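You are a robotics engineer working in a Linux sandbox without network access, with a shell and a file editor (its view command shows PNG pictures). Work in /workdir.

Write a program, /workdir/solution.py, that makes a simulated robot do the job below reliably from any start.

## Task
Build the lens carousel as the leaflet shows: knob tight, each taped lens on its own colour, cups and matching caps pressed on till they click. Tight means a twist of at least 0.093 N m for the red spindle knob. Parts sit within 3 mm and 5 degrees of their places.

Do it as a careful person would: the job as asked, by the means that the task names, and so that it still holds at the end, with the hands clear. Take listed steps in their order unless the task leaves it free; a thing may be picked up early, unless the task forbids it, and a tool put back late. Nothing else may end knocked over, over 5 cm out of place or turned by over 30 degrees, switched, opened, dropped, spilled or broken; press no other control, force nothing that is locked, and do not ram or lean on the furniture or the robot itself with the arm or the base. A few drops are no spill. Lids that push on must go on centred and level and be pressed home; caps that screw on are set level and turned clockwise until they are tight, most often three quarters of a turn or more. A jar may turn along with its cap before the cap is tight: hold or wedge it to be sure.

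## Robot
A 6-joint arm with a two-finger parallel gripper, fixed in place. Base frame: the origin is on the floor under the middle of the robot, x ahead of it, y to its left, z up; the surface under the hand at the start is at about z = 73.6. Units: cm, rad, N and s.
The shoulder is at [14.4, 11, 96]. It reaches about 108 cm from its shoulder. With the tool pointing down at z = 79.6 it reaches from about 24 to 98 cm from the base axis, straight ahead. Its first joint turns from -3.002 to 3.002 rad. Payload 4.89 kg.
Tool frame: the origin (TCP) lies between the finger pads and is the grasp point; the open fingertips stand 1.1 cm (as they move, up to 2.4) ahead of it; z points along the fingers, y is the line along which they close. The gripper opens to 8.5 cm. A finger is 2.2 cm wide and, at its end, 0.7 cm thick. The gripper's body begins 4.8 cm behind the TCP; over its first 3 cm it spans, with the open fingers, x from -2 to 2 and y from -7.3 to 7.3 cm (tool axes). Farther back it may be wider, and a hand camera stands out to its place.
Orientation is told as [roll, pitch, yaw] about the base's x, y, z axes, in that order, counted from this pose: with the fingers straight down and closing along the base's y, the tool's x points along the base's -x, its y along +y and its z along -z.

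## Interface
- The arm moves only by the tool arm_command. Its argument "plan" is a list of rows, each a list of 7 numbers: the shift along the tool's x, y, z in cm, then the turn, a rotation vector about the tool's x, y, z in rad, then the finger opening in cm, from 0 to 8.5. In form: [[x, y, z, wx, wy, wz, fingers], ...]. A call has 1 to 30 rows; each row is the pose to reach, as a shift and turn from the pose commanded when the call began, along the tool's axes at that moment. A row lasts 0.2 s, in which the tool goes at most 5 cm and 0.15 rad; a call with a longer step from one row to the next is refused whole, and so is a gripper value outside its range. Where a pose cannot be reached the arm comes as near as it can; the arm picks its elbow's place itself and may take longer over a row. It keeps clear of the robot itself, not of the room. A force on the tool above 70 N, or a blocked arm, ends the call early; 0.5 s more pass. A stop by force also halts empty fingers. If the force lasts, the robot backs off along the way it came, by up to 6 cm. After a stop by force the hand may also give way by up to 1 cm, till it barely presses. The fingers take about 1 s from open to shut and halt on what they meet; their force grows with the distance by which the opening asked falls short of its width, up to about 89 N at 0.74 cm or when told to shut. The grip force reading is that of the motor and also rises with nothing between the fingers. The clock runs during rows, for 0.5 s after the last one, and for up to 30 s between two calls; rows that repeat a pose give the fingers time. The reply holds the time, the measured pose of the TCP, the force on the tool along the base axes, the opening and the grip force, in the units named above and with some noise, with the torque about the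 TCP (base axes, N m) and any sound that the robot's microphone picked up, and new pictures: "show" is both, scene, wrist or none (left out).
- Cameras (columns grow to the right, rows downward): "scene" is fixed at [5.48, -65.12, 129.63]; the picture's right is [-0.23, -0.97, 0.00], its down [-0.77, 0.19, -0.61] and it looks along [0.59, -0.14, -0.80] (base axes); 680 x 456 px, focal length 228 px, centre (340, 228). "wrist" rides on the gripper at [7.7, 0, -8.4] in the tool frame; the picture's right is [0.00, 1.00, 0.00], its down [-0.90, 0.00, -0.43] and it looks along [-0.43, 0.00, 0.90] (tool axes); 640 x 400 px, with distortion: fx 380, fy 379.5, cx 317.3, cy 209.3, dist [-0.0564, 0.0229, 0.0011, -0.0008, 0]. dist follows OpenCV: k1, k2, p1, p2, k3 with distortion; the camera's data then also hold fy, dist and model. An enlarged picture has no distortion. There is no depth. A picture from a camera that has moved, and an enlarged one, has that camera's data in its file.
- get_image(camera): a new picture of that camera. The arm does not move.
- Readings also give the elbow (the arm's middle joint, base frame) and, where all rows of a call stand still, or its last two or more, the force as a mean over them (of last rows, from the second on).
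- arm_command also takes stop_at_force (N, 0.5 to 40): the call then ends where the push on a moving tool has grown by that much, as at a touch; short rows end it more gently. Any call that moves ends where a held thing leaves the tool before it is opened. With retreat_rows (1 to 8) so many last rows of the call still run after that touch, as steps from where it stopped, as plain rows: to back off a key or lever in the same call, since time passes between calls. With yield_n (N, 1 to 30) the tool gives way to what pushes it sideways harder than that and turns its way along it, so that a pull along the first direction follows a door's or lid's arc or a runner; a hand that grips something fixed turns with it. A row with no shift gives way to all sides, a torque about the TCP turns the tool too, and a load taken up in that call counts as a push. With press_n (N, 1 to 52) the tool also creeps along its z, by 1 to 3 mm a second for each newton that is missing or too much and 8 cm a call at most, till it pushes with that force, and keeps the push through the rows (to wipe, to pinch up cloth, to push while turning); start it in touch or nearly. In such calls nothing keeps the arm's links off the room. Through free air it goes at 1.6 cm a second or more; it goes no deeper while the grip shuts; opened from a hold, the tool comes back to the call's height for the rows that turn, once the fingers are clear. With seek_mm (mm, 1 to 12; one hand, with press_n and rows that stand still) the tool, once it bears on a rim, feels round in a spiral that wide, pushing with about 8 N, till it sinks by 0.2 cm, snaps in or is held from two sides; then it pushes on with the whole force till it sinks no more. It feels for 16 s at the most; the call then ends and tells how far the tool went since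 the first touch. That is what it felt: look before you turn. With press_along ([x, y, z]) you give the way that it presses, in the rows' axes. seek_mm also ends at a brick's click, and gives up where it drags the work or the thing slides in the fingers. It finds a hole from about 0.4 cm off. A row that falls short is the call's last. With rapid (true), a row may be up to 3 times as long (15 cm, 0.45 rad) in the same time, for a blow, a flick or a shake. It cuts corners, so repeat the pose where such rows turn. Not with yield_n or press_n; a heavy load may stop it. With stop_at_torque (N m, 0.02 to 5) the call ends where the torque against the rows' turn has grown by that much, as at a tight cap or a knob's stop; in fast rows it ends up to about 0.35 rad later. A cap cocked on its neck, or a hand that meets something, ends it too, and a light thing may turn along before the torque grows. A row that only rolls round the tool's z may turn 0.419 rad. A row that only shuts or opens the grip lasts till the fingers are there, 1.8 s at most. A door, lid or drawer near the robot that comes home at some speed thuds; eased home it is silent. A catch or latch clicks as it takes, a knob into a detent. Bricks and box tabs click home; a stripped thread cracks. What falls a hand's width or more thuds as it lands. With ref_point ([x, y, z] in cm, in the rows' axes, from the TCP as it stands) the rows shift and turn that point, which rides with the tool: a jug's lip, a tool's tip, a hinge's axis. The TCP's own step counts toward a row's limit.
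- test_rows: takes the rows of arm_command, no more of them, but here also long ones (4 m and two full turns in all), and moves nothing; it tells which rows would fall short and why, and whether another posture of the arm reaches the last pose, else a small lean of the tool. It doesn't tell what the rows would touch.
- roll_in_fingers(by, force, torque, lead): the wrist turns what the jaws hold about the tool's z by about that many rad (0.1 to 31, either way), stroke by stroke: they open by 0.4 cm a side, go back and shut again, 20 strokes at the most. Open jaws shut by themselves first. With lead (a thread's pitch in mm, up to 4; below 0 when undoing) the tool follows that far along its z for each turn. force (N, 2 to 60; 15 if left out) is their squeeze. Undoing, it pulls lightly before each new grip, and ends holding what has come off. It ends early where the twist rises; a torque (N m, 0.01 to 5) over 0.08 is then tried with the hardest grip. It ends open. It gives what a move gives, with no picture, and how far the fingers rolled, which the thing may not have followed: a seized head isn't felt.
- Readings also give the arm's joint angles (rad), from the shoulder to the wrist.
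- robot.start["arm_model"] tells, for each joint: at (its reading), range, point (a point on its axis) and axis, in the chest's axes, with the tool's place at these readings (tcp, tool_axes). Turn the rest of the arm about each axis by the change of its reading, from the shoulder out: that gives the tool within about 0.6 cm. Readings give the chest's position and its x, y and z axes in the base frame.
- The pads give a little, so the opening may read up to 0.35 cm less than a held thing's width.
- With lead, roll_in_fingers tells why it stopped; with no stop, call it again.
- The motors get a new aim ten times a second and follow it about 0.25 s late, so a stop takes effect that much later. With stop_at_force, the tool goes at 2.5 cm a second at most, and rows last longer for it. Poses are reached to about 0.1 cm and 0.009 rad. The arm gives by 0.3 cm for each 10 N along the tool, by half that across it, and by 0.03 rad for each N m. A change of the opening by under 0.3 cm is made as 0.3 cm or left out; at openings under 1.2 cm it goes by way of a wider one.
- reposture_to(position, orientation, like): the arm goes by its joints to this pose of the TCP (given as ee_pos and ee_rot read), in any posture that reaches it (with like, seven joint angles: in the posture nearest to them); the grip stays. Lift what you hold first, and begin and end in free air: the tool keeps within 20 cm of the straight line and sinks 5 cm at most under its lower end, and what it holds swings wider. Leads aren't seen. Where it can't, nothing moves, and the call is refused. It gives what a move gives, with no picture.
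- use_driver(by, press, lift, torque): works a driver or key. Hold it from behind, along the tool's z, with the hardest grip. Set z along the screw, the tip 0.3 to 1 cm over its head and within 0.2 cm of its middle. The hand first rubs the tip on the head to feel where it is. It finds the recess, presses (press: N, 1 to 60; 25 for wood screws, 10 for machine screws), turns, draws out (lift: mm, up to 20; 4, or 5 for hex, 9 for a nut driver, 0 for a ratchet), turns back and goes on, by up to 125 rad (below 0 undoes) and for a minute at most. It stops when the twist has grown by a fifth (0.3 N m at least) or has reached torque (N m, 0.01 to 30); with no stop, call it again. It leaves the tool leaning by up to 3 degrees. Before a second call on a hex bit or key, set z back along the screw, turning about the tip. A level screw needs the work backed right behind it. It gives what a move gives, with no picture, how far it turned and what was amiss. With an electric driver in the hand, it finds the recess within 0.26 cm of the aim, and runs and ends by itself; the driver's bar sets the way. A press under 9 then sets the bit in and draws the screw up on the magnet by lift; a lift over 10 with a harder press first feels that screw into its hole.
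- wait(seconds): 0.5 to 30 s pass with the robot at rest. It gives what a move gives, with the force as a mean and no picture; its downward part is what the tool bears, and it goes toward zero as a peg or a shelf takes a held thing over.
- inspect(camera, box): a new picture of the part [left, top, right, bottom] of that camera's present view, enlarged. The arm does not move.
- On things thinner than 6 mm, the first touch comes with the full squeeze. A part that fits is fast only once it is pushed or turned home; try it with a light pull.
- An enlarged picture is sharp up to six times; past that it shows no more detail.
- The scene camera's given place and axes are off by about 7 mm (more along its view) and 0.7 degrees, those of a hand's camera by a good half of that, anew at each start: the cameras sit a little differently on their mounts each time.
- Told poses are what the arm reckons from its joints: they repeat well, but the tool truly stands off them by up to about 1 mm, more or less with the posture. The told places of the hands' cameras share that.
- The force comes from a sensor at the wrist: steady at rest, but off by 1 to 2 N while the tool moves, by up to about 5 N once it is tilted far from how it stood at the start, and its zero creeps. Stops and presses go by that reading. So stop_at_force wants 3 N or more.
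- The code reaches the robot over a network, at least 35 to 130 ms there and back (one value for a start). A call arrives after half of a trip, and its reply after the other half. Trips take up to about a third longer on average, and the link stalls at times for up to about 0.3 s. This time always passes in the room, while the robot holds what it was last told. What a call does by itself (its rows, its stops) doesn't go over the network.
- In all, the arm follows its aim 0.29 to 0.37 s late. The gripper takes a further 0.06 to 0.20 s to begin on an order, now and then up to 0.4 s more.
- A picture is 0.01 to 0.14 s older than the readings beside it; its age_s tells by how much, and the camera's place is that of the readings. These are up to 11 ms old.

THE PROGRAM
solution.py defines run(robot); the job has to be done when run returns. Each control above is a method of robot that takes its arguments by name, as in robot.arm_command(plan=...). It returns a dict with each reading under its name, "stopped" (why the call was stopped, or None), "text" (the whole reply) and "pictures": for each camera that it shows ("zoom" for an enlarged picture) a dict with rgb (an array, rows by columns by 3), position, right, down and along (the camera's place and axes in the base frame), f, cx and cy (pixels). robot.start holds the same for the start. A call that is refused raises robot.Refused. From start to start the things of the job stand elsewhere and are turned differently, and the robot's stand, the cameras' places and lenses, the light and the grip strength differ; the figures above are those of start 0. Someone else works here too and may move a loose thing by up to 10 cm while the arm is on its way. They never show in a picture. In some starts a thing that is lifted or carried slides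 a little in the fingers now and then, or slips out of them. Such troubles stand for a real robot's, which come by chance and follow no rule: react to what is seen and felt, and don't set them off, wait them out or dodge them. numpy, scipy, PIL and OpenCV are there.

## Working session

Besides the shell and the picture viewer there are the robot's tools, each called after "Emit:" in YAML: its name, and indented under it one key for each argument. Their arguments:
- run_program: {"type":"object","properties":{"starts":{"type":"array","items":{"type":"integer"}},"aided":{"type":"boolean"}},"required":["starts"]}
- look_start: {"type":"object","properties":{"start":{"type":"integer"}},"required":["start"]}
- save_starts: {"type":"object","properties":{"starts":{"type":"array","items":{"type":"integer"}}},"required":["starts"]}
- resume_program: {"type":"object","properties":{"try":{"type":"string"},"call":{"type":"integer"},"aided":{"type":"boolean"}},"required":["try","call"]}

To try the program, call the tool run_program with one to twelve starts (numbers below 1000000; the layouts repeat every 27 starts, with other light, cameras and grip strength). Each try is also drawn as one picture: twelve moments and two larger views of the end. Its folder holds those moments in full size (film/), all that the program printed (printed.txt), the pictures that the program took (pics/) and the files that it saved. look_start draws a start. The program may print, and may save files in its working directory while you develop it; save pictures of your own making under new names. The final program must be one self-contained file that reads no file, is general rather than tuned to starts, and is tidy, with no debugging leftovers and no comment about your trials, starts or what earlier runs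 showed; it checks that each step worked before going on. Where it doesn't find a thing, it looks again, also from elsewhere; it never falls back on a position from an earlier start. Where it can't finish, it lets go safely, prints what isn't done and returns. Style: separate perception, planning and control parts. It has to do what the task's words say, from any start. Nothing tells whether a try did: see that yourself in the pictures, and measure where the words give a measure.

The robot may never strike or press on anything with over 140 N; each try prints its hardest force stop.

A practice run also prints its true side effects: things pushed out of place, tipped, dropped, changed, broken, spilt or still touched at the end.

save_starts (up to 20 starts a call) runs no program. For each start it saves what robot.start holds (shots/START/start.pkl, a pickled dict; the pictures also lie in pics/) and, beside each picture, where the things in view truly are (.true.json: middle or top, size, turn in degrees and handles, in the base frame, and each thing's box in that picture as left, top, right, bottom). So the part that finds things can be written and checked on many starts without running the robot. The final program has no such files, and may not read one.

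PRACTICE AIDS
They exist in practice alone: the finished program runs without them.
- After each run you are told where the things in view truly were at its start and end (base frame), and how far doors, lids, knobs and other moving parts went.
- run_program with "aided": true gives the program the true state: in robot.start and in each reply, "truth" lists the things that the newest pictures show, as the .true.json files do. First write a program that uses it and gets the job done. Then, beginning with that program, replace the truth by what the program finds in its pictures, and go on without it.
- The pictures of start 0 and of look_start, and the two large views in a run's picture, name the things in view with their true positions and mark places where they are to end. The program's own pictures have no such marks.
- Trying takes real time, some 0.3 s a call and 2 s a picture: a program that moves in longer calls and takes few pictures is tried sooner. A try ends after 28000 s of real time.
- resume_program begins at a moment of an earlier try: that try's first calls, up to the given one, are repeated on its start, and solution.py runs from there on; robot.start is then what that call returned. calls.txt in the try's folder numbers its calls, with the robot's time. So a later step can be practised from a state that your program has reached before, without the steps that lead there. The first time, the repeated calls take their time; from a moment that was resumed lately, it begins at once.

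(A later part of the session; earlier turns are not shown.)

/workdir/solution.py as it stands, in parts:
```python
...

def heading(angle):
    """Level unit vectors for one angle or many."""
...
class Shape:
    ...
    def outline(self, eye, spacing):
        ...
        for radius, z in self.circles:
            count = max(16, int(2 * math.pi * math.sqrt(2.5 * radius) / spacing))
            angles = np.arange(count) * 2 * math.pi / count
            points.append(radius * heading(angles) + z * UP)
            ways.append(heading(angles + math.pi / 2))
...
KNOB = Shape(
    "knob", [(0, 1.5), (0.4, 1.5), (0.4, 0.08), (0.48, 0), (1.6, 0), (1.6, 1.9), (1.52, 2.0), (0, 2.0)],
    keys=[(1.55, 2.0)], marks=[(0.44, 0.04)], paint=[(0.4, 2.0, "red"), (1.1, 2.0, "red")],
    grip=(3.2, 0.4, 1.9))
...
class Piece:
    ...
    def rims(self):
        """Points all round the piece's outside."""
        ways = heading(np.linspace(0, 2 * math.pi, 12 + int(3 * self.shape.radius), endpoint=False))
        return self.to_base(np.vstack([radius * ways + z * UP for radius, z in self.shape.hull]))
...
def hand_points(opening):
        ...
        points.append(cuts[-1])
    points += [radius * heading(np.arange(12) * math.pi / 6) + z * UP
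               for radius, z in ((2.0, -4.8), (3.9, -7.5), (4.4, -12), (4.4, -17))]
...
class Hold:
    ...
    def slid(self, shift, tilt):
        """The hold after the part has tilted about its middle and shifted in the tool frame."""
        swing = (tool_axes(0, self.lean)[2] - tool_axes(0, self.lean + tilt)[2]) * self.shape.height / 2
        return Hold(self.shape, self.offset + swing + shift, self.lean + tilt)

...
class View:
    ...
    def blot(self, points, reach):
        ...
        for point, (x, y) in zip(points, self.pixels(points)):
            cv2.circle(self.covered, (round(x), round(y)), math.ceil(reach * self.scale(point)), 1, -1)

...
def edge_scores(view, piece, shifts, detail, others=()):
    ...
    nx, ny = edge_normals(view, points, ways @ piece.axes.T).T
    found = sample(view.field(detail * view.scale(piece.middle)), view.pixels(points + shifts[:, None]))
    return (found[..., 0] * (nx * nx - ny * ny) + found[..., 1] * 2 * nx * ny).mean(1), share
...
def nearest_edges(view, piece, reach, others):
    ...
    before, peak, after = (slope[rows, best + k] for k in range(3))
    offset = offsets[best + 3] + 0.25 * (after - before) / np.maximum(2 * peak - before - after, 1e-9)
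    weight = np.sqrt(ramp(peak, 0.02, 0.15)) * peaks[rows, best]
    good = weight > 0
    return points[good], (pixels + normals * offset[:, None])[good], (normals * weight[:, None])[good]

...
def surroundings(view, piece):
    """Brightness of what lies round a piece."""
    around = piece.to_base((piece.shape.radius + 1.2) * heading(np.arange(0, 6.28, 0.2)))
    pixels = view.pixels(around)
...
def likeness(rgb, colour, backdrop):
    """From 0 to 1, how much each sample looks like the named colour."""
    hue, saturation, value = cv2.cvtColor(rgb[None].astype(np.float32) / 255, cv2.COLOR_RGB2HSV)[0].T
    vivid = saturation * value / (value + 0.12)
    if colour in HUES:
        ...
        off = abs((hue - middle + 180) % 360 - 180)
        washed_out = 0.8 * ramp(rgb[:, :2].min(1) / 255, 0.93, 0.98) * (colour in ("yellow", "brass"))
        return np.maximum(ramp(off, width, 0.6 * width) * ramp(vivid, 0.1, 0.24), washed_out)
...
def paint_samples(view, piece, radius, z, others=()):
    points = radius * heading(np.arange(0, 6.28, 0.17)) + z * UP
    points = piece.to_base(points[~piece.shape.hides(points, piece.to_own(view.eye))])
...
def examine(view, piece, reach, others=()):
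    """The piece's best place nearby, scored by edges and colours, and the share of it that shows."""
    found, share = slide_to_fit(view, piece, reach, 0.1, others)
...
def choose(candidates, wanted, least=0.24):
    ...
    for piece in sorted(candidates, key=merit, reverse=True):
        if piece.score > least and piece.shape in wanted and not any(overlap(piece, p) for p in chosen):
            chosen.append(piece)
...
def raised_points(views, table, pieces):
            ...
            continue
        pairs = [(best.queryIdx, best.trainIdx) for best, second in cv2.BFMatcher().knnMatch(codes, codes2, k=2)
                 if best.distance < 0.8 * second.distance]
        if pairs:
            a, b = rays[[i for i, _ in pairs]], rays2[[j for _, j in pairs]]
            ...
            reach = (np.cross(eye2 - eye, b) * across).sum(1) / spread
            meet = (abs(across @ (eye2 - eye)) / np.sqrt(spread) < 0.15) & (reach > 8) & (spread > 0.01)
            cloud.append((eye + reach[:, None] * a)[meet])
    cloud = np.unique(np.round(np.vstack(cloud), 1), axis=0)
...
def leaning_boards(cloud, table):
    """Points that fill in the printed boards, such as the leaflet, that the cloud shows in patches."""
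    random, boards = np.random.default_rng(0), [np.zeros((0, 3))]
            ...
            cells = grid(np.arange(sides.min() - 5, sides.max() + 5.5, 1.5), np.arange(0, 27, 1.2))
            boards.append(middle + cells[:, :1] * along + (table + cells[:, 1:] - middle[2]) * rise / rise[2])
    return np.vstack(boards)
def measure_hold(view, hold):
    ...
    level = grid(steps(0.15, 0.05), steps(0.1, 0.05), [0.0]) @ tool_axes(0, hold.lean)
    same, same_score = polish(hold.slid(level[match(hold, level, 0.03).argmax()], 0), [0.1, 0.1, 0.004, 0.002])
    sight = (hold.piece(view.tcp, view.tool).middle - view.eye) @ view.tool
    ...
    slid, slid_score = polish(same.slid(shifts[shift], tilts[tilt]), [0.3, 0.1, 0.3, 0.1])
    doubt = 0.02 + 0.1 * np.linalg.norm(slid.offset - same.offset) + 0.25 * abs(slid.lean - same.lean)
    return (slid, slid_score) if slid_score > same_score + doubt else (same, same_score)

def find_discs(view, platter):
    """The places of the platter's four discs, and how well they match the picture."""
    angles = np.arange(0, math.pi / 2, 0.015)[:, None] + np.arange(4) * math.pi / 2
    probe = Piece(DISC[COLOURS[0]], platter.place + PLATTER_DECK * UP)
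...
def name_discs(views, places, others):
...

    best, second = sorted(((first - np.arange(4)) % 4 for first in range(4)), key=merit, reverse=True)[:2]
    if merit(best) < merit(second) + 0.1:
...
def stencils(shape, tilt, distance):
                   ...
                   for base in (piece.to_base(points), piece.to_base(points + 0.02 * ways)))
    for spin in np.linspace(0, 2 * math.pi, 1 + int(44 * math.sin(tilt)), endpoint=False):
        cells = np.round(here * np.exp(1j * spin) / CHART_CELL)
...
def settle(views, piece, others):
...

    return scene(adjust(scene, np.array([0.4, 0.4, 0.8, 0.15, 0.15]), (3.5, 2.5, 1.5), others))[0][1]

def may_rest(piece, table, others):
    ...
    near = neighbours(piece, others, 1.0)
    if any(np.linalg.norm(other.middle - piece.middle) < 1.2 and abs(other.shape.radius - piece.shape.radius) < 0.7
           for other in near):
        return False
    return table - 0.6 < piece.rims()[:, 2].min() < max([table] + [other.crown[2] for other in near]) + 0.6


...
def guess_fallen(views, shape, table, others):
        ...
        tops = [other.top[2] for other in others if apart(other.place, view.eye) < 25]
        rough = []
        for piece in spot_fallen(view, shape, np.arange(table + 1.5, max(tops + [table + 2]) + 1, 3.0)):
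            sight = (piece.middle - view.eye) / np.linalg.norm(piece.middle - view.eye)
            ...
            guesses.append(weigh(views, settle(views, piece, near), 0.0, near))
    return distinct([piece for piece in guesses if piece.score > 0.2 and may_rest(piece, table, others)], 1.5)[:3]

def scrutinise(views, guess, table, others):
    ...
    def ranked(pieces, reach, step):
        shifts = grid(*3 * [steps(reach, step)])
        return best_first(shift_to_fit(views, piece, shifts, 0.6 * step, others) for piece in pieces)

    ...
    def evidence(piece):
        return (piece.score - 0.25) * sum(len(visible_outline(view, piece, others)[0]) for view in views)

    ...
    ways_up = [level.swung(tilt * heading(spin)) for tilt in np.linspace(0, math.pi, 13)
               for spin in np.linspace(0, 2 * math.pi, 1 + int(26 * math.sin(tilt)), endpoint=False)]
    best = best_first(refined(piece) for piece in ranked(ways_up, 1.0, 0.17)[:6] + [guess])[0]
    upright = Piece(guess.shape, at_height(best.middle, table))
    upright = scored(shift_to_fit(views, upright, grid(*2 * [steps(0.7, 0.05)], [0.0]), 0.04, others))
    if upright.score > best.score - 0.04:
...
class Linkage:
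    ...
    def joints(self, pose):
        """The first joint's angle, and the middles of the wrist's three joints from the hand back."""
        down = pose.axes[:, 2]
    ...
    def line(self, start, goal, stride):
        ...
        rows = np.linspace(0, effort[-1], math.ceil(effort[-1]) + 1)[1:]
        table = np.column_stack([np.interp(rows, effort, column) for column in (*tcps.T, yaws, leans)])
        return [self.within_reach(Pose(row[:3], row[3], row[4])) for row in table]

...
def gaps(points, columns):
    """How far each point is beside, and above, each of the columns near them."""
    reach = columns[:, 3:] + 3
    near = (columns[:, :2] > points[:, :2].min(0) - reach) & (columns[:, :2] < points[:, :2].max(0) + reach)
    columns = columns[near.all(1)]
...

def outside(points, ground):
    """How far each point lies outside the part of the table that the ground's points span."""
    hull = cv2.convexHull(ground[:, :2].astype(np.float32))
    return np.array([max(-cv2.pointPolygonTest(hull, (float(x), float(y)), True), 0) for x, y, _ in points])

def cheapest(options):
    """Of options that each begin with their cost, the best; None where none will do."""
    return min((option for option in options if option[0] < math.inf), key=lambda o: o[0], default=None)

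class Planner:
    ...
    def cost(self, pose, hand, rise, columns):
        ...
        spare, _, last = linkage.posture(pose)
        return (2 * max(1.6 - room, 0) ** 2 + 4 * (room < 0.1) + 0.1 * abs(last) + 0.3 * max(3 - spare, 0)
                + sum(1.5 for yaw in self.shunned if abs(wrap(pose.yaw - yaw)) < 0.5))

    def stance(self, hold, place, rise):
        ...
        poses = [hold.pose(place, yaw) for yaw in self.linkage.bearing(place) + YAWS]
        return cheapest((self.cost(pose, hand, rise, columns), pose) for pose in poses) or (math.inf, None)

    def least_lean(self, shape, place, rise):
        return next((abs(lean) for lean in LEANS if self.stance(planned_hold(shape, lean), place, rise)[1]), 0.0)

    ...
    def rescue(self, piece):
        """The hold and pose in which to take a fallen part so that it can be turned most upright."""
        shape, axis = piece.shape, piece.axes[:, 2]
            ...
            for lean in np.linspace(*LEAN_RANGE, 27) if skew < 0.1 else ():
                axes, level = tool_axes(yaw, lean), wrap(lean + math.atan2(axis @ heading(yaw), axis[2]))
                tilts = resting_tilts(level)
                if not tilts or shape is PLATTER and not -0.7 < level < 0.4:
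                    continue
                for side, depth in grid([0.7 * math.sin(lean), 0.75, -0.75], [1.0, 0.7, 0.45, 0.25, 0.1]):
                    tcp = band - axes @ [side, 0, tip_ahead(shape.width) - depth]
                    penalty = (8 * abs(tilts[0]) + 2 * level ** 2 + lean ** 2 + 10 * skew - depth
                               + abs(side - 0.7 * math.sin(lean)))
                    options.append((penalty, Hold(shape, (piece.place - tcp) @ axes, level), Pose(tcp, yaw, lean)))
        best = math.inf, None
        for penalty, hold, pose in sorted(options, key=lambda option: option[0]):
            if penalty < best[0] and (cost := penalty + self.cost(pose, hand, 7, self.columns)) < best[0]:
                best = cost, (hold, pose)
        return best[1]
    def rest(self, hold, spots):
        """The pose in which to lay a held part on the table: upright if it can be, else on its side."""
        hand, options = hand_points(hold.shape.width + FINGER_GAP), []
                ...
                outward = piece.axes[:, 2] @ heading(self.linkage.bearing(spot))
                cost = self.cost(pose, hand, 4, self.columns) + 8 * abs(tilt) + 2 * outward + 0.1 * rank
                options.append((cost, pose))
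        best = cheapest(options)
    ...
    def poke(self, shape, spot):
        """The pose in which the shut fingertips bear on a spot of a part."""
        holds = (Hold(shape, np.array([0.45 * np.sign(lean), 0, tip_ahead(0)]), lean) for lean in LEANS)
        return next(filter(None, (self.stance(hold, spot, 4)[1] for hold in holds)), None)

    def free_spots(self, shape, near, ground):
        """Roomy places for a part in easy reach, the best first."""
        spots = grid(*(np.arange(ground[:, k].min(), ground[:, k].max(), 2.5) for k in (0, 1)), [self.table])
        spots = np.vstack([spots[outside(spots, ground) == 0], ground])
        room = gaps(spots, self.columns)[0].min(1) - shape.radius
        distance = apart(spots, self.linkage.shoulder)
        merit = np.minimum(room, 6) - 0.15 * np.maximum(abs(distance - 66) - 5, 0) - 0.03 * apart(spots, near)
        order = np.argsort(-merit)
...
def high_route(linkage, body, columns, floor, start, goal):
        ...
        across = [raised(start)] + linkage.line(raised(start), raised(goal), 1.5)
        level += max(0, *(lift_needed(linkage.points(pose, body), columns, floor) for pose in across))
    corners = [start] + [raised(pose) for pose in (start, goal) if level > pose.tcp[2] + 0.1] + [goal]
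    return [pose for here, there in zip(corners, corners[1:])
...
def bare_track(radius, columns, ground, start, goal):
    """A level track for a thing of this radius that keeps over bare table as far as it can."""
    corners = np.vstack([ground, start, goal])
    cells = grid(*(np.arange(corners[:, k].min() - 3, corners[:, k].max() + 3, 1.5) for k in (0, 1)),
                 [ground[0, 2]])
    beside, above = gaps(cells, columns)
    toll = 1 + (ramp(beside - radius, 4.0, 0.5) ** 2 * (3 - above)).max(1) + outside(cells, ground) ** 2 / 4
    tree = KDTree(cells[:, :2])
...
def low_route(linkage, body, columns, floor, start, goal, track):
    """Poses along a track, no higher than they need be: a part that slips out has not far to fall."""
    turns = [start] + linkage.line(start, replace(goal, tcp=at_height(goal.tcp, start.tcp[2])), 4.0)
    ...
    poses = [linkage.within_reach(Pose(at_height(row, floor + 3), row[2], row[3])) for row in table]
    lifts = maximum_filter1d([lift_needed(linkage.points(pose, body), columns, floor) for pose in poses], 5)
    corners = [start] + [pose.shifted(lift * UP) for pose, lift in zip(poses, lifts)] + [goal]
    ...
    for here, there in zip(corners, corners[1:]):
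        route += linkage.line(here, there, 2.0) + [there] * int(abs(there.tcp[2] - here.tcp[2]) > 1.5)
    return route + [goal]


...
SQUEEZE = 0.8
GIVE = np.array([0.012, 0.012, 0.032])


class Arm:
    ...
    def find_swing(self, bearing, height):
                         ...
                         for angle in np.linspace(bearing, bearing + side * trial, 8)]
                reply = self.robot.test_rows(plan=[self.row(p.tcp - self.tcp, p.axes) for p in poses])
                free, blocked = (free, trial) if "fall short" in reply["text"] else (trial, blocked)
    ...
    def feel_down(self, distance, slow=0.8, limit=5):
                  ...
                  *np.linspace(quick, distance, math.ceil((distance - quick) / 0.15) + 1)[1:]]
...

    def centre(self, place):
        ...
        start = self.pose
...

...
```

```bash
cd /workdir && grep "^cal" runs/025_start{18,4}/log.txt runs/028_start7/log.txt runs/029_start40/log.txt runs/030_start{42,44}/log.txt | cut -c6-200; grep -l "^moved knob" runs/0[23]*/log.txt; grep -h "^cal" runs/029*/log.txt runs/030*/log.txt | sed 's/.*\] \([a-z].*\)/\1/' 
```

```text
025_start18/log.txt:cal [-0.29 -0.24 0.30] [-6.25 14.22 -25.56] [29.99 -51.85 74.71] white-dotted cap [0.52 0.50 0.57 0.16 0.19 0.75 0.81 0.76]
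025_start18/log.txt:cal [-0.42 -0.22 0.19] [-5.89 3.54 -4.98] [21.33 -53.40 74.47] cup [0.21 0.36 0.26 0.18 0.34 0.27 0.37 0.30]
025_start18/log.txt:cal [-0.49 -0.39 0.48] [-0.73 1.17 -4.99] [21.38 -53.39 74.67] cup [0.67 0.65 0.63 0.60 0.63 0.63 0.65 0.65]
025_start4/log.txt:cal [1.09 2.92 -4.27] [-74.71 50.91 -46.58] [35.80 -57.23 73.36] cup [0.27 0.36]
025_start4/log.txt:cal [0.59 -0.27 0.19] [-7.25 7.53 8.14] [34.92 -46.97 76.40] cup [0.25 0.41 0.25 0.27 0.21 0.22 0.32 0.25]
025_start4/log.txt:cal [0.55 -0.39 0.05] [2.25 5.32 0.75] [26.38 -54.42 73.78] white-dotted cap [0.83 0.82 0.85 0.74 0.75 0.73 0.84 0.79]
028_start7/log.txt:cal [0.10 1.42 0.25] [-59.48 15.36 -145.61] [37.89 -56.28 73.03] cup [0.23 0.15 0.27 0.18]
028_start7/log.txt:cal [0.12 0.10 -0.47] [3.93 -3.86 -3.04] [47.64 -62.84 74.60] cup [0.69 0.67 0.66 0.62 0.65 0.61 0.68 0.63]
029_start40/log.txt:cal [0.21 0.31 -0.06] [-29.23 16.22 -63.07] [50.24 -46.77 76.17] cup [0.25 0.23 0.19 0.15 0.28]
029_start40/log.txt:cal [0.12 -0.25 -0.54] [0.28 2.68 0.37] [58.44 -36.70 73.89] cup [0.68 0.65 0.52 0.67 0.68 0.65 0.68 0.66]
030_start42/log.txt:cal [0.29 0.26 -0.11] [-7.75 5.18 -4.86] [51.49 -46.57 76.01] cup [0.24 0.34 0.29 0.29 0.23 0.28 0.20 0.26]
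030_start42/log.txt:cal [-0.00 0.12 -0.16] [-4.98 -4.57 -0.12] [43.23 -43.25 73.97] cup [0.68 0.68 0.70 0.66 0.63 0.67 0.67 0.67]
030_start44/log.txt:cal [0.15 -0.23 -0.39] [-1.58 -2.41 -4.76] [42.59 -58.37 76.24] cup [0.26 0.26 0.21 0.26 0.20 0.19 0.32 0.20]
030_start44/log.txt:cal [0.13 -0.02 -0.55] [-5.72 -3.45 2.00] [43.44 -45.09 74.52] green-dotted cap [0.82 0.84 0.83 0.80 0.80 0.74 0.81 0.85]
runs/025_start18/log.txt
white-dotted cap [0.79 0.78 0.72 0.73 0.82 0.76 0.81 0.74]
cup [0.61 0.63 0.63 0.59 0.63 0.65 0.63 0.62]
white-dotted cap [0.84 0.78 0.73 0.78 0.82 0.76 0.80 0.80]
cup [0.25 0.23 0.19 0.15 0.28]
cup [0.68 0.65 0.52 0.67 0.68 0.65 0.68 0.66]
cup [0.70 0.70 0.68 0.62 0.68 0.69 0.68 0.69]
cup [0.55 0.68 0.66 0.58 0.59 0.63 0.62 0.65]
cup [0.68 0.70 0.70 0.67 0.65 0.58 0.66 0.66]
cup [0.71 0.69 0.67 0.67 0.69 0.63 0.64 0.67]
cup [0.70 0.66 0.66 0.58 0.69 0.67 0.68 0.69]
cup [0.65 0.65 0.60 0.59 0.66 0.64 0.62 0.64]
cup [0.70 0.70 0.70 0.68 0.68 0.64 0.70 0.71]
cup [0.61 0.66 0.68 0.65 0.65 0.62 0.67 0.66]
cup [0.24 0.34 0.29 0.29 0.23 0.28 0.20 0.26]
cup [0.68 0.68 0.70 0.66 0.63 0.67 0.67 0.67]
cup [0.67 0.71 0.68 0.64 0.66 0.71 0.32 0.68]
cup [0.26 0.26 0.21 0.26 0.20 0.19 0.32 0.20]
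green-dotted cap [0.82 0.84 0.83 0.80 0.80 0.74 0.81 0.85]
cup [0.46 0.67 0.67 0.65 0.64 0.48 0.64 0.67]
```

```bash
cd /workdir && cat > tmp/p.py <<'EOF'
from ed import sub
sub('c_view.py','''def calibrate(views, pieces):
    """The camera's mount, the table's height and the pieces' places from views all round them."""
    mount = np.zeros(6)
    places = np.array([piece.place for piece in pieces])
    spread = np.concatenate([[0.5] * 3, [0.01] * 3, [1.0], np.ones(2 * len(pieces))])

    def unpack(unknowns):
        shifts = np.column_stack([unknowns[7:].reshape(-1, 2), np.full(len(pieces), unknowns[6])])
        for view in views:
            view.correct(mount + unknowns[:6])
        return [replace(piece, place=place) for piece, place in zip(pieces, places + shifts)]

    for reach in (1.6, 0.5):
        sightings = []
        for view, (index, piece) in itertools.product(views, enumerate(unpack(0 * spread))):
            found, share = slide_to_fit(view, piece, reach)
            if share > 0.8 and found.score > 0.25:
                sightings.append((view, index, view.pixels(found.top), view.scale(found.top)))

        def misses(unknowns):
            moved = unpack(unknowns)
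            gaps = [(view.pixels(moved[index].top) - pixel) / scale / 0.05
                    for view, index, pixel, scale in sightings]
            return np.concatenate(gaps + [unknowns / spread])

        unknowns = least_squares(misses, 0 * spread, x_scale=spread, loss="soft_l1").x
        places = np.array([piece.place for piece in unpack(unknowns)])
        mount = mount + unknowns[:6]

    def scene(unknowns):
        moved = unpack(unknowns)
        return [(view, moved[index]) for view, index, _, _ in sightings]

    unknowns = adjust(scene, spread, (2.5, 1.5, 1.5))
    scores = [slide_to_fit(view, piece, 0, 0.05)[0].score for view, piece in scene(unknowns)]
    return mount + unknowns[:6], unpack(unknowns), scores
''','''def calibrate(views, mark):
    """The camera's mount and a piece's true place from views all round it; None if they disagree."""
    mount = np.zeros(6)
    spread = np.repeat([0.5, 0.01, 1.0], 3)

    def unpack(unknowns):
        for view in views:
            view.correct(mount + unknowns[:6])
        return mark.shifted(unknowns[6:])

    def misses(unknowns):
        top = unpack(unknowns).top
        gaps = [(view.pixels(top) - pixel) / scale / 0.05 for view, pixel, scale in sightings]
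        return np.concatenate(gaps + [unknowns / spread])

    def scene(unknowns):
        return list(itertools.product(views, [unpack(unknowns)]))

    for reach in (1.6, 0.5):
        sightings = []
        for view in views:
            found, share = slide_to_fit(view, mark, reach)
            if share > 0.8 and found.score > 0.25:
                sightings.append((view, view.pixels(found.top), view.scale(found.top)))
        change = least_squares(misses, 0 * spread, x_scale=spread, loss="soft_l1").x
        mark, mount = unpack(change), mount + change[:6]
    if len(sightings) < len(views):
        return None
    change = adjust(scene, spread, (2.5, 1.5, 1.5))
    scores = [slide_to_fit(view, piece, 0, 0.05)[0].score for view, piece in scene(change)]
    log("cal", (mount + change[:6])[:3], (mount + change[:6])[3:] * 1000, unpack(change).place, mark.shape.name, scores)
    if min(scores) < 0.3 or np.median(scores) < 0.45:
        return None
    return mount + change[:6], unpack(change).place
''')
sub('t_job.py','''        if len(views) < 7:
            return False
        mount, (mark,), scores = calibrate(views, [mark])
        log("cal", mount[:3], mount[3:] * 1000, mark.place, mark.shape.name, scores)
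        if len(scores) < len(views) or min(scores) < 0.3 or np.median(scores) < 0.45:
            return False
        self.mount, self.bench.table = mount, mark.place[2]
        self.first_view.correct(mount)
        return True
''','''        result = len(views) >= 7 and calibrate(views, mark)
        if result:
            self.mount, (_, _, self.bench.table) = result
            self.first_view.correct(self.mount)
        return bool(result)
''')
sub('t_job.py','''        piece = min((piece for piece in bench.loose if piece.shape is seat.shape),
                    key=lambda piece: apart(piece.place, bench.built[0].place))
        most_lean''','''        piece = self.part_for(seat)
        most_lean''')
sub('t_job.py','''    def most_lean(self, seat, rise):''','''    def part_for(self, seat):
        """The nearest part for a seat. One that an earlier try has left there is fetched back first."""
        bench = self.bench
        if sum(piece.shape is seat.shape for piece in bench.loose) < self.to_do.count(seat.shape):
            bench.lose(Piece(seat.shape, seat.place))
            self.handler.tidy()
        return min((piece for piece in bench.loose if piece.shape is seat.shape),
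                   key=lambda piece: apart(piece.place, bench.axis))

    def most_lean(self, seat, rise):''')
sub('t_job.py','''        self.bench.lose(hold.piece(arm.tcp, arm.axes))
        raise Setback("the knob did''','''        raise Setback("the knob did''')
sub('t_job.py','''        except Setback:
            self.bench.lose(piece)
            raise
        finally:''','''        finally:''')
sub('t_job.py','''        for piece in list(self.bench.loose):
            room = 3.6 if piece.shape in CAP.values() else piece.shape.radius + 0.8
            if piece.shape is not PLATTER and apart(piece.place, self.bench.built[0].place) < PLATTER.radius + room:
''','''        bench, scout = self.bench, self.scout
        scout.refresh(next(scout.overviews(bench.axis)))
        for piece in list(bench.loose):
            room = 3.6 if piece.shape in CAP.values() else piece.shape.radius + 0.8
            if piece.shape is not PLATTER and apart(piece.place, bench.axis) < PLATTER.radius + room:
''')
sub('t_job.py','''    def columns(self, without=None):''','''    @property
    def axis(self):
        """Where the spindle's axis meets the table."""
        return self.built[0].place

    def columns(self, without=None):''')
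sub('t_job.py','''        axis = self.built[0].place
''','''        axis = self.axis
''')
sub('t_job.py','''place - self.built[0].place, other - self.built[0].place''','''place - self.axis, other - self.axis''')
sub('t_job.py','''apart(piece.place, self.built[0].place) > 3''','''apart(piece.place, self.axis) > 3''')
sub('t_job.py','''[*bench.built[0].place + UP,''','''[*bench.axis + UP,''')
sub('t_job.py','''        self.to_do = [shape for shape in KIT if shape is not FOOT]
''','''        self.to_do = [shape for shape in KIT if shape is not FOOT]
        self.setbacks = Setback, robot.Refused, ValueError  # the last: a fit had nothing to go by
''')
sub('t_job.py','''            except (Setback, self.robot.Refused) as setback:
                if attempt''','''            except self.setbacks as setback:
                if attempt''')
sub('t_job.py','''            except (Setback, self.robot.Refused) as setback:
                print(f"The hand''','''            except self.setbacks as setback:
                print(f"The hand''')
sub('t_job.py','''    except (Setback, robot.Refused) as setback:
        print(f"Stopped, as {setback}. Not done: {', '.join(shape.name for shape in job.to_do)}.")
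    job.stand_down()''','''    except job.setbacks as setback:
        print(f"Stopped, as {setback}. Not done: {', '.join(shape.name for shape in job.to_do)}.")
    finally:
        job.stand_down()''')
sub('t_job.py','''        self.robot, self.arm, self.bench = robot, Arm(robot), Bench()''','''        self.arm, self.bench = Arm(robot), Bench()''')
sub('z_debug.py','job.robot.start','job.arm.robot.start')
EOF
PYTHONPATH=. python3 tmp/p.py && sh build.sh && cat > e4.py <<'EOF'


# fault injection for practice: wrong beliefs
_done = Counter()
_rng = [None]
_cal, _pick, _check, _lower, _roll = Scout.calibrate_on, Handler.pick, Scout.check_hold, Job.lower_in, Arm.roll


def _cal2(self, mark):
    if _rng[0] is None:
        _rng[0] = np.random.default_rng(int(self.first_view.rgb.sum()) + 2)
        mark = mark.shifted(6 * heading(_rng[0].uniform(0, 6.28)))
    return _cal(self, mark)


def _pick2(self, piece, plan):
    _pick(self, piece, plan)
    if not _done[piece.shape] and (piece.shape is RING or piece.shape in (PLATTER, COLLAR, CUP) and _rng[0].random() < 0.4):
        if piece.shape is not CUP or self.bench.discs:
            self.bench.move_carousel(_rng[0].uniform(3, 9) * heading(_rng[0].uniform(0, 6.28)), _rng[0].uniform(-0.5, 0.5))
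            print("INJECT shift", piece.shape.name)
    _done[piece.shape] += 1


_bad = [None]


def _check2(self):
    shape = self.arm.hold.shape
    if _done[shape] == 1 and _bad[0] is None and shape.name.endswith(("lens", "cap")) and _rng[0].random() < 0.15:
        _bad[0] = shape
    if _bad[0] is shape and _done["bad"] < 2:
        _done["bad"] += 1
        raise Setback("INJ bad hold " + shape.name)
    return _check(self)


Scout.calibrate_on, Handler.pick, Scout.check_hold = _cal2, _pick2, _check2
EOF
sh x.sh e4.py; python3 -c "import solution"
```

```text
(no output)
```

Emit:
run_program:
  starts: [1,2,5,9,13]

```text
start 1: the program ran to its end; ended at 1599 s after 846 calls; force stops 0; side effects: none; picture: runs/031_start1/film.png
truly, at the start (base frame, cm): iron carousel foot middle [73.7, -35.9, 77.4], turned -124.0 degrees; nylon glide ring middle [78.7, -9.9, 73.8], turned 68.0 degrees; pegged wooden platter middle [94.9, -21.6, 75.1], turned -163.0 degrees; brass collar middle [68.8, -1.4, 73.6], turned -139.0 degrees; blue-taped lens middle [64.5, -48.7, 76.1], turned -59.0 degrees; green-taped lens middle [34.5, -65.3, 76.5], turned -139.0 degrees; yellow-taped lens middle [86.3, -41.2, 75.6], turned -17.0 degrees; white-taped lens middle [73.4, -52.0, 76.9], turned -121.0 degrees; red spindle knob middle [77.6, 3.4, 74.2], turned 105.0 degrees; grey lens cup middle [65.3, -9.4, 74.3], turned 52.0 degrees; blue-dotted cap middle [60.4, -71.5, 73.8], turned -43.0 degrees; grey lens cup middle [54.8, -29.7, 74.3], turned 157.0 degrees; green-dotted cap middle [34.8, -52.4, 73.8], turned -5.0 degrees; grey lens cup middle [62.4, -21.3, 74.3], turned -125.0 degrees; yellow-dotted cap middle [53.1, -48.4, 73.8], turned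 33.0 degrees; grey lens cup middle [46.6, -64.8, 74.3], turned -75.0 degrees
truly, at the end (base frame, cm): pegged wooden platter middle [73.6, -35.8, 77.9], turned 177.0 degrees; blue-taped lens middle [78.6, -31.4, 81.1], turned 89.0 degrees; green-taped lens middle [69.2, -30.8, 81.5], turned -99.0 degrees; yellow-taped lens middle [68.6, -40.2, 80.6], turned 177.0 degrees; white-taped lens middle [78.0, -40.8, 81.9], turned -113.0 degrees; red spindle knob middle [73.7, -35.8, 81.7], turned 65.0 degrees; grey lens cup middle [69.3, -30.9, 78.3], turned 34.0 degrees; blue-dotted cap middle [78.6, -31.4, 83.8], turned -14.0 degrees; grey lens cup middle [68.7, -40.2, 78.3], turned -152.0 degrees; green-dotted cap middle [69.2, -30.8, 84.6], turned 29.0 degrees; grey lens cup middle [78.0, -40.8, 78.3], turned -135.0 degrees; yellow-dotted cap middle [68.6, -40.2, 82.7], turned 45.0 degrees; grey lens cup middle [78.6, -31.5, 78.3], turned -5.0 degrees; white-dotted cap middle [78.0, -40.7, 85.3], turned 44.0 degrees
INJECT shift glide ring
Trying again: the foot has moved.
Trying again: the collar is not where it was.
Trying again: INJ bad hold blue-taped lens.
Trying again: INJ bad hold blue-taped lens.
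The carousel is built.

start 2: the program ran to its end; ended at 1508 s after 863 calls; force stops 0; side effects: none; picture: runs/031_start2/film.png
truly, at the start (base frame, cm): iron carousel foot middle [55.1, -36.9, 77.4], turned -122.0 degrees; nylon glide ring middle [58.2, -2.1, 73.8], turned 62.0 degrees; pegged wooden platter middle [79.2, -23.2, 75.1], turned 114.0 degrees; brass collar middle [53.8, -9.2, 73.6], turned 55.0 degrees; blue-taped lens middle [42.3, -58.0, 76.1], turned 153.0 degrees; green-taped lens middle [30.1, -76.0, 76.5], turned 176.0 degrees; yellow-taped lens middle [71.7, -42.7, 75.6], turned -15.0 degrees; white-taped lens middle [63.6, -52.4, 76.9], turned 83.0 degrees; red spindle knob middle [60.5, -17.0, 74.2], turned 14.0 degrees; grey lens cup middle [52.1, -15.5, 74.3], turned -123.0 degrees; blue-dotted cap middle [32.6, -64.9, 73.8], turned 119.0 degrees; grey lens cup middle [42.9, -45.1, 74.3], turned -82.0 degrees; green-dotted cap middle [21.1, -59.6, 73.8], turned 130.0 degrees; grey lens cup middle [42.6, -28.2, 74.3], turned 161.0 degrees; yellow-dotted cap middle [49.9, -68.6, 73.8], turned 45.0 degrees; grey lens cup middle [34.2, -52.8, 74.3], turned 95.0 degrees
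truly, at the end (base frame, cm): iron carousel foot middle [54.7, -39.4, 77.4], turned -131.0 degrees; pegged wooden platter middle [54.7, -39.4, 77.9], turned 90.0 degrees; blue-taped lens middle [59.4, -44.1, 81.1], turned 171.0 degrees; green-taped lens middle [59.4, -34.8, 81.5], turned 169.0 degrees; yellow-taped lens middle [50.1, -34.7, 80.6], turned -30.0 degrees; white-taped lens middle [50.0, -44.1, 81.9], turned 80.0 degrees; red spindle knob middle [54.7, -39.4, 81.7], turned -9.0 degrees; grey lens cup middle [59.4, -34.8, 78.3], turned -84.0 degrees; blue-dotted cap middle [59.4, -44.1, 83.8], turned 147.0 degrees; grey lens cup middle [50.1, -34.7, 78.3], turned -115.0 degrees; green-dotted cap middle [59.4, -34.8, 84.6], turned 99.0 degrees; grey lens cup middle [50.0, -44.0, 78.3], turned 124.0 degrees; yellow-dotted cap middle [50.1, -34.7, 82.7], turned 55.0 degrees; grey lens cup middle [59.3, -44.1, 78.3], turned 116.0 degrees; white-dotted cap middle [50.0, -44.1, 85.3], turned 76.0 degrees
INJECT shift glide ring
Trying again: the foot has moved.
Trying again: INJ bad hold green-dotted cap.
Trying again: INJ bad hold green-dotted cap.
The carousel is built.

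start 5: the program ran to its end; ended at 1618 s after 934 calls; force stops 0; side effects: none; picture: runs/031_start5/film.png
truly, at the start (base frame, cm): iron carousel foot middle [61.2, -42.4, 78.8], turned -97.0 degrees; nylon glide ring middle [61.9, -13.9, 75.2], turned -174.0 degrees; pegged wooden platter middle [78.4, -22.0, 76.5], turned 52.0 degrees; brass collar middle [50.5, -33.0, 75.0], turned 13.0 degrees; blue-taped lens middle [45.9, -53.5, 77.5], turned -138.0 degrees; green-taped lens middle [11.5, -54.0, 77.9], turned 124.0 degrees; yellow-taped lens middle [19.2, -62.9, 76.9], turned 87.0 degrees; white-taped lens middle [26.0, -50.6, 78.2], turned -43.0 degrees; red spindle knob middle [50.4, -14.8, 75.6], turned 21.0 degrees; grey lens cup middle [55.1, -20.8, 75.6], turned 109.0 degrees; blue-dotted cap middle [32.3, -63.7, 75.1], turned -106.0 degrees; grey lens cup middle [68.6, -6.0, 75.6], turned -122.0 degrees; green-dotted cap middle [40.6, -28.1, 75.1], turned 121.0 degrees; grey lens cup middle [32.4, -33.0, 75.6], turned -168.0 degrees; yellow-dotted cap middle [20.8, -43.3, 75.1], turned -140.0 degrees; grey lens cup middle [35.3, -43.7, 75.6], turned -122.0 degrees
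truly, at the end (base frame, cm): pegged wooden platter middle [61.3, -42.3, 79.3], turned -8.0 degrees; brass collar middle [61.3, -42.3, 81.6], turned -20.0 degrees; blue-taped lens middle [56.1, -46.3, 82.5], turned -46.0 degrees; green-taped lens middle [65.3, -47.7, 82.9], turned 178.0 degrees; yellow-taped lens middle [66.6, -38.3, 81.9], turned 169.0 degrees; white-taped lens middle [57.3, -37.1, 83.2], turned -1.0 degrees; red spindle knob middle [61.3, -42.4, 83.1], turned -11.0 degrees; grey lens cup middle [57.3, -37.1, 79.6], turned 106.0 degrees; blue-dotted cap middle [56.1, -46.3, 85.2], turned -83.0 degrees; grey lens cup middle [56.0, -46.3, 79.6], turned -115.0 degrees; green-dotted cap middle [65.3, -47.7, 86.0], turned 131.0 degrees; grey lens cup middle [65.3, -47.6, 79.6], turned -147.0 degrees; yellow-dotted cap middle [66.6, -38.3, 84.1], turned -92.0 degrees; grey lens cup middle [66.6, -38.4, 79.6], turned -53.0 degrees; white-dotted cap middle [57.3, -37.1, 86.7], turned -81.0 degrees
INJECT shift glide ring
Trying again: the foot has moved.
INJECT shift platter
Trying again: the platter did not go in.
Trying again: INJ bad hold white-dotted cap.
Trying again: INJ bad hold white-dotted cap.
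The carousel is built.

start 9: the program ran to its end; ended at 1619 s after 906 calls; force stops 0; side effects: none; picture: runs/031_start9/film.png
truly, at the start (base frame, cm): iron carousel foot middle [86.1, -35.8, 78.5], turned 153.0 degrees; nylon glide ring middle [87.0, -1.1, 74.9], turned -150.0 degrees; pegged wooden platter middle [102.0, -17.2, 76.2], turned 137.0 degrees; brass collar middle [69.3, -24.2, 74.7], turned -144.0 degrees; blue-taped lens middle [78.1, -60.1, 77.2], turned -29.0 degrees; green-taped lens middle [52.5, -50.1, 77.6], turned -176.0 degrees; yellow-taped lens middle [71.8, -48.5, 76.6], turned -48.0 degrees; white-taped lens middle [41.4, -63.7, 77.9], turned -116.0 degrees; red spindle knob middle [63.2, -19.7, 75.3], turned 113.0 degrees; grey lens cup middle [76.4, 1.1, 75.3], turned 61.0 degrees; blue-dotted cap middle [59.8, -67.2, 74.8], turned 35.0 degrees; grey lens cup middle [58.2, -27.9, 75.3], turned 7.0 degrees; green-dotted cap middle [44.6, -43.4, 74.8], turned 118.0 degrees; grey lens cup middle [68.0, -37.7, 75.3], turned 12.0 degrees; yellow-dotted cap middle [67.8, -60.9, 74.8], turned -132.0 degrees; grey lens cup middle [57.8, -42.6, 75.3], turned 50.0 degrees
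truly, at the end (base frame, cm): pegged wooden platter middle [86.1, -35.8, 79.0], turned 113.0 degrees; blue-taped lens middle [92.1, -38.3, 82.2], turned -4.0 degrees; green-taped lens middle [88.6, -29.7, 82.6], turned 176.0 degrees; yellow-taped lens middle [80.0, -33.3, 81.6], turned -35.0 degrees; white-taped lens middle [83.5, -41.9, 82.9], turned -104.0 degrees; red spindle knob middle [86.1, -35.8, 82.8], turned 101.0 degrees; grey lens cup middle [92.2, -38.3, 79.3], turned -1.0 degrees; blue-dotted cap middle [92.1, -38.3, 84.9], turned 63.0 degrees; grey lens cup middle [80.0, -33.3, 79.3], turned 10.0 degrees; green-dotted cap middle [88.7, -29.7, 85.7], turned 146.0 degrees; grey lens cup middle [83.5, -41.9, 79.3], turned -22.0 degrees; yellow-dotted cap middle [80.0, -33.3, 83.8], turned -112.0 degrees; grey lens cup middle [88.6, -29.7, 79.3], turned 58.0 degrees; white-dotted cap middle [83.5, -41.9, 86.4], turned 131.0 degrees
INJECT shift glide ring
Trying again: the foot has moved.
INJECT shift collar
Trying again: the platter has moved.
Trying again: the cup slipped out of the fingers.
Trying again: INJ bad hold white-taped lens.
Trying again: INJ bad hold white-taped lens.
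The carousel is built.

start 13: the program ran to its end; ended at 1827 s after 1067 calls; force stops 0; side effects: none; picture: runs/031_start13/film.png
truly, at the start (base frame, cm): iron carousel foot middle [68.3, -52.0, 78.1], turned -51.0 degrees; nylon glide ring middle [72.4, -12.5, 74.5], turned 127.0 degrees; pegged wooden platter middle [81.4, -29.7, 75.8], turned -143.0 degrees; brass collar middle [49.8, -30.0, 74.3], turned -113.0 degrees; blue-taped lens middle [50.6, -46.8, 76.8], turned -21.0 degrees; green-taped lens middle [40.4, -58.3, 77.2], turned -172.0 degrees; yellow-taped lens middle [29.3, -43.8, 76.2], turned 7.0 degrees; white-taped lens middle [38.5, -74.0, 77.5], turned -38.0 degrees; red spindle knob middle [57.3, -24.9, 74.9], turned -100.0 degrees; grey lens cup middle [58.5, -36.7, 74.9], turned -22.0 degrees; blue-dotted cap middle [29.2, -74.8, 74.5], turned 134.0 degrees; grey lens cup middle [61.4, -12.6, 74.9], turned -140.0 degrees; green-dotted cap middle [18.7, -68.1, 74.5], turned 62.0 degrees; grey lens cup middle [40.6, -32.9, 74.9], turned -54.0 degrees; yellow-dotted cap middle [19.4, -51.4, 74.5], turned 129.0 degrees; grey lens cup middle [25.0, -56.4, 74.9], turned 137.0 degrees
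truly, at the end (base frame, cm): pegged wooden platter middle [68.3, -51.9, 78.6], turned -157.0 degrees; brass collar middle [68.3, -51.9, 80.9], turned -115.0 degrees; blue-taped lens middle [70.9, -45.9, 81.8], turned -76.0 degrees; green-taped lens middle [62.2, -49.4, 82.2], turned -152.0 degrees; yellow-taped lens middle [65.8, -58.1, 81.2], turned -28.0 degrees; white-taped lens middle [74.5, -54.4, 82.5], turned -9.0 degrees; red spindle knob middle [68.3, -51.9, 82.4], turned -108.0 degrees; grey lens cup middle [74.4, -54.4, 78.9], turned -27.0 degrees; blue-dotted cap middle [70.9, -45.9, 84.5], turned 171.0 degrees; grey lens cup middle [62.2, -49.4, 78.9], turned -160.0 degrees; green-dotted cap middle [62.2, -49.4, 85.3], turned 36.0 degrees; grey lens cup middle [65.8, -58.0, 78.9], turned -65.0 degrees; yellow-dotted cap middle [65.8, -58.1, 83.4], turned 161.0 degrees; grey lens cup middle [70.8, -45.8, 78.9], turned 147.0 degrees; white-dotted cap middle [74.5, -54.4, 86.0], turned 77.0 degrees
Trying again: the glide ring is not where it was.
INJECT shift glide ring
Trying again: the foot has moved.
INJECT shift platter
Trying again: a pose was out of reach.
Trying again: INJ bad hold green-dotted cap.
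Trying again: INJ bad hold green-dotted cap.
The carousel is built.
```

```bash
cd /workdir && cat > tmp/p.py <<'EOF'
import glob
FILES={f:open(f).read() for f in sorted(glob.glob('/workdir/src/[a-y]_*.py'))}
def r(a,b):
    hits=[f for f,s in FILES.items() if a in s]
    assert len(hits)==1 and FILES[hits[0]].count(a)==1,(a,hits)
    FILES[hits[0]]=FILES[hits[0]].replace(a,b)
r('''(1.6, 1.9), (1.52, 2.0), (0, 2.0)],''','''(1.6, 1.9), (1.52, 2.0),
             (0, 2.0)],''')
r('''        swing = (tool_axes(0, self.lean)[2] - tool_axes(0, self.lean + tilt)[2]) * self.shape.height / 2
        return Hold(self.shape, self.offset + swing + shift, self.lean + tilt)''','''        up, tilted_up = tool_axes(0, self.lean)[2], tool_axes(0, self.lean + tilt)[2]
        swing = (up - tilted_up) * self.shape.height / 2
        return Hold(self.shape, self.offset + swing + shift, self.lean + tilt)''')
r('''            cv2.circle(self.covered, (round(x), round(y)), math.ceil(reach * self.scale(point)), 1, -1)''','''            radius = math.ceil(reach * self.scale(point))
            cv2.circle(self.covered, (round(x), round(y)), radius, 1, -1)''')
r('''    found = sample(view.field(detail * view.scale(piece.middle)), view.pixels(points + shifts[:, None]))''','''    edges = view.field(detail * view.scale(piece.middle))
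    found = sample(edges, view.pixels(points + shifts[:, None]))''')
r('''    offset = offsets[best + 3] + 0.25 * (after - before) / np.maximum(2 * peak - before - after, 1e-9)
''','''    bend = np.maximum(2 * peak - before - after, 1e-9)
    edges = pixels + normals * (offsets[best + 3] + 0.25 * (after - before) / bend)[:, None]
''')
r('''points[good], (pixels + normals * offset[:, None])[good],''','''points[good], edges[good],''')
r('''    """The camera's mount and a piece's true place from views all round it; None if they disagree."""''','''    """The camera's mount and a piece's true place from views all round; None if they disagree."""''')
r('''    hue, saturation, value = cv2.cvtColor(rgb[None].astype(np.float32) / 255, cv2.COLOR_RGB2HSV)[0].T
''','''    rgb = rgb.astype(np.float32) / 255
    hue, saturation, value = cv2.cvtColor(rgb[None], cv2.COLOR_RGB2HSV)[0].T
''')
r('''ramp(rgb[:, :2].min(1) / 255, 0.93, 0.98)''','''ramp(rgb[:, :2].min(1), 0.93, 0.98)''')
r('''scored by edges and colours, and the share of it that shows."""''','''scored by edges and colours, and the share that shows."""''')
r('''        if piece.score > least and piece.shape in wanted and not any(overlap(piece, p) for p in chosen):''','''        free = not any(overlap(piece, other) for other in chosen)
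        if free and piece.score > least and piece.shape in wanted:''')
r('''        pairs = [(best.queryIdx, best.trainIdx) for best, second in cv2.BFMatcher().knnMatch(codes, codes2, k=2)
''','''        pairs = [(best.queryIdx, best.trainIdx)
                 for best, second in cv2.BFMatcher().knnMatch(codes, codes2, k=2)
''')
r('''            meet = (abs(across @ (eye2 - eye)) / np.sqrt(spread) < 0.15) & (reach > 8) & (spread > 0.01)
            cloud.append((eye + reach[:, None] * a)[meet])''','''            miss = abs(across @ (eye2 - eye)) / np.sqrt(spread)
            cloud.append((eye + reach[:, None] * a)[(miss < 0.15) & (reach > 8) & (spread > 0.01)])''')
r('''Points that fill in the printed boards, such as the leaflet, that the cloud shows in patches.''','''Points that fill in printed boards, such as the leaflet, that the cloud shows in patches.''')
r('''            boards.append(middle + cells[:, :1] * along + (table + cells[:, 1:] - middle[2]) * rise / rise[2])''','''            heights = table + cells[:, 1:] - middle[2]
            boards.append(middle + cells[:, :1] * along + heights * rise / rise[2])''')
r('''    same, same_score = polish(hold.slid(level[match(hold, level, 0.03).argmax()], 0), [0.1, 0.1, 0.004, 0.002])''','''    same = hold.slid(level[match(hold, level, 0.03).argmax()], 0)
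    same, same_score = polish(same, [0.1, 0.1, 0.004, 0.002])''')
r('''    doubt = 0.02 + 0.1 * np.linalg.norm(slid.offset - same.offset) + 0.25 * abs(slid.lean - same.lean)
    return (slid, slid_score) if slid_score > same_score + doubt else''','''    doubt = 0.1 * np.linalg.norm(slid.offset - same.offset) + 0.25 * abs(slid.lean - same.lean)
    return (slid, slid_score) if slid_score > same_score + doubt + 0.02 else''')
r('''    best, second = sorted(((first - np.arange(4)) % 4 for first in range(4)), key=merit, reverse=True)[:2]''','''    orders = [(first - np.arange(4)) % 4 for first in range(4)]
    best, second = sorted(orders, key=merit, reverse=True)[:2]''')
r('''    return scene(adjust(scene, np.array([0.4, 0.4, 0.8, 0.15, 0.15]), (3.5, 2.5, 1.5), others))[0][1]''','''    change = adjust(scene, np.array([0.4, 0.4, 0.8, 0.15, 0.15]), (3.5, 2.5, 1.5), others)
    return scene(change)[0][1]''')
r('''    if any(np.linalg.norm(other.middle - piece.middle) < 1.2 and abs(other.shape.radius - piece.shape.radius) < 0.7
           for other in near):
        return False
    return table - 0.6 < piece.rims()[:, 2].min() < max([table] + [other.crown[2] for other in near]) + 0.6''','''    if any(np.linalg.norm(other.middle - piece.middle) < 1.2
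           and abs(other.shape.radius - piece.shape.radius) < 0.7 for other in near):
        return False
    highest = max([table] + [other.crown[2] for other in near])
    return table - 0.6 < piece.rims()[:, 2].min() < highest + 0.6''')
r('''        rough = []
        for piece in spot_fallen(view, shape, np.arange(table + 1.5, max(tops + [table + 2]) + 1, 3.0)):''','''        levels = np.arange(table + 1.5, max(tops + [table + 2]) + 1, 3.0)
        rough = []
        for piece in spot_fallen(view, shape, levels):''')
r('''    return distinct([piece for piece in guesses if piece.score > 0.2 and may_rest(piece, table, others)], 1.5)[:3]''','''    guesses = [piece for piece in guesses if piece.score > 0.2 and may_rest(piece, table, others)]
    return distinct(guesses, 1.5)[:3]''')
r('''        return best_first(shift_to_fit(views, piece, shifts, 0.6 * step, others) for piece in pieces)''','''        return best_first(shift_to_fit(views, one, shifts, 0.6 * step, others) for one in pieces)''')
r('''        return (piece.score - 0.25) * sum(len(visible_outline(view, piece, others)[0]) for view in views)''','''        edges = sum(len(visible_outline(view, piece, others)[0]) for view in views)
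        return (piece.score - 0.25) * edges''')
r('''               for spin in np.linspace(0, 2 * math.pi, 1 + int(26 * math.sin(tilt)), endpoint=False)]''','''               for spin in all_round(1 + int(26 * math.sin(tilt)))]''')
r('''np.linspace(0, 2 * math.pi, 1 + int(44 * math.sin(tilt)), endpoint=False)''','''all_round(1 + int(44 * math.sin(tilt)))''')
r('''np.linspace(0, 2 * math.pi, 12 + int(3 * self.shape.radius), endpoint=False)''','''all_round(12 + int(3 * self.shape.radius))''')
r('''            count = max(16, int(2 * math.pi * math.sqrt(2.5 * radius) / spacing))
            angles = np.arange(count) * 2 * math.pi / count
''','''            angles = all_round(max(16, int(2 * math.pi * math.sqrt(2.5 * radius) / spacing)))
''')
r('''heading(np.arange(12) * math.pi / 6)''','''heading(all_round(12))''')
r('''heading(np.arange(0, 6.28, 0.2))''','''heading(all_round(32))''')
r('''heading(np.arange(0, 6.28, 0.17))''','''heading(all_round(37))''')
r('''[:, None] + np.arange(4) * math.pi / 2''','''[:, None] + all_round(4)''')
r('''heading(np.arange(4) * math.pi / 2 + arm.pose.yaw)''','''heading(all_round(4) + arm.pose.yaw)''')
r('''def heading(angle):''','''def all_round(count):
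    return np.linspace(0, 2 * math.pi, count, endpoint=False)


def heading(angle):''')
r('''    upright = scored(shift_to_fit(views, upright, grid(*2 * [steps(0.7, 0.05)], [0.0]), 0.04, others))''','''    on_table = grid(steps(0.7, 0.05), steps(0.7, 0.05), [0.0])
    upright = scored(shift_to_fit(views, upright, on_table, 0.04, others))''')
r('''and the middles of the wrist's three joints from the hand back."""''','''and the middles of the wrist's joints from the hand back."""''')
r('''        table = np.column_stack([np.interp(rows, effort, column) for column in (*tcps.T, yaws, leans)])''','''        table = np.column_stack([np.interp(rows, effort, column)
                                 for column in (*tcps.T, yaws, leans)])''')
r('''    reach = columns[:, 3:] + 3
    near = (columns[:, :2] > points[:, :2].min(0) - reach) & (columns[:, :2] < points[:, :2].max(0) + reach)''','''    reach, low, high = columns[:, 3:] + 3, points[:, :2].min(0), points[:, :2].max(0)
    near = (columns[:, :2] > low - reach) & (columns[:, :2] < high + reach)''')
r('''    return np.array([max(-cv2.pointPolygonTest(hull, (float(x), float(y)), True), 0) for x, y, _ in points])''','''    depths = [cv2.pointPolygonTest(hull, (float(x), float(y)), True) for x, y, _ in points]
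    return -np.minimum(depths, 0)''')
r('''    return min((option for option in options if option[0] < math.inf), key=lambda o: o[0], default=None)''','''    feasible = (option for option in options if option[0] < math.inf)
    return min(feasible, key=lambda option: option[0], default=None)''')
r('''        return (2 * max(1.6 - room, 0) ** 2 + 4 * (room < 0.1) + 0.1 * abs(last) + 0.3 * max(3 - spare, 0)
                + sum(1.5 for yaw in self.shunned if abs(wrap(pose.yaw - yaw)) < 0.5))''','''        crowding = 2 * max(1.6 - room, 0) ** 2 + 4 * (room < 0.1)
        strain = 0.1 * abs(last) + 0.3 * max(3 - spare, 0)
        failures = sum(abs(wrap(pose.yaw - yaw)) < 0.5 for yaw in self.shunned)
        return crowding + strain + 1.5 * failures''')
r('''        return cheapest((self.cost(pose, hand, rise, columns), pose) for pose in poses) or (math.inf, None)''','''        best = cheapest((self.cost(pose, hand, rise, columns), pose) for pose in poses)
        return best or (math.inf, None)''')
r('''        return next((abs(lean) for lean in LEANS if self.stance(planned_hold(shape, lean), place, rise)[1]), 0.0)''','''        leans = (lean for lean in LEANS if self.stance(planned_hold(shape, lean), place, rise)[1])
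        return abs(next(leans, 0.0))''')
r('''in which to take a fallen part so that it can be turned most upright."""''','''in which to take a fallen part so as to turn it most upright."""''')
r('''                axes, level = tool_axes(yaw, lean), wrap(lean + math.atan2(axis @ heading(yaw), axis[2]))
''','''                axes, best_side = tool_axes(yaw, lean), 0.7 * math.sin(lean)
                level = wrap(lean + math.atan2(axis @ heading(yaw), axis[2]))
''')
r('''grid([0.7 * math.sin(lean), 0.75, -0.75]''','''grid([best_side, 0.75, -0.75]''')
r('''abs(side - 0.7 * math.sin(lean)))
                    options.append((penalty, Hold(shape, (piece.place - tcp) @ axes, level), Pose(tcp, yaw, lean)))''','''abs(side - best_side))
                    hold = Hold(shape, (piece.place - tcp) @ axes, level)
                    options.append((penalty, hold, Pose(tcp, yaw, lean)))''')
r('''            if penalty < best[0] and (cost := penalty + self.cost(pose, hand, 7, self.columns)) < best[0]:
''','''            if penalty >= best[0]:
                break
            cost = penalty + self.cost(pose, hand, 7, self.columns)
            if cost < best[0]:
''')
r('''The pose in which to lay a held part on the table: upright''','''The pose in which to lay a held part down: upright''')
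r('''                cost = self.cost(pose, hand, 4, self.columns) + 8 * abs(tilt) + 2 * outward + 0.1 * rank
                options.append((cost, pose))''','''                penalty = 8 * abs(tilt) + 2 * outward + 0.1 * rank
                options.append((self.cost(pose, hand, 4, self.columns) + penalty, pose))''')
r('''        holds = (Hold(shape, np.array([0.45 * np.sign(lean), 0, tip_ahead(0)]), lean) for lean in LEANS)''','''        holds = (Hold(shape, np.array([0.45 * np.sign(lean), 0, tip_ahead(0)]), lean)
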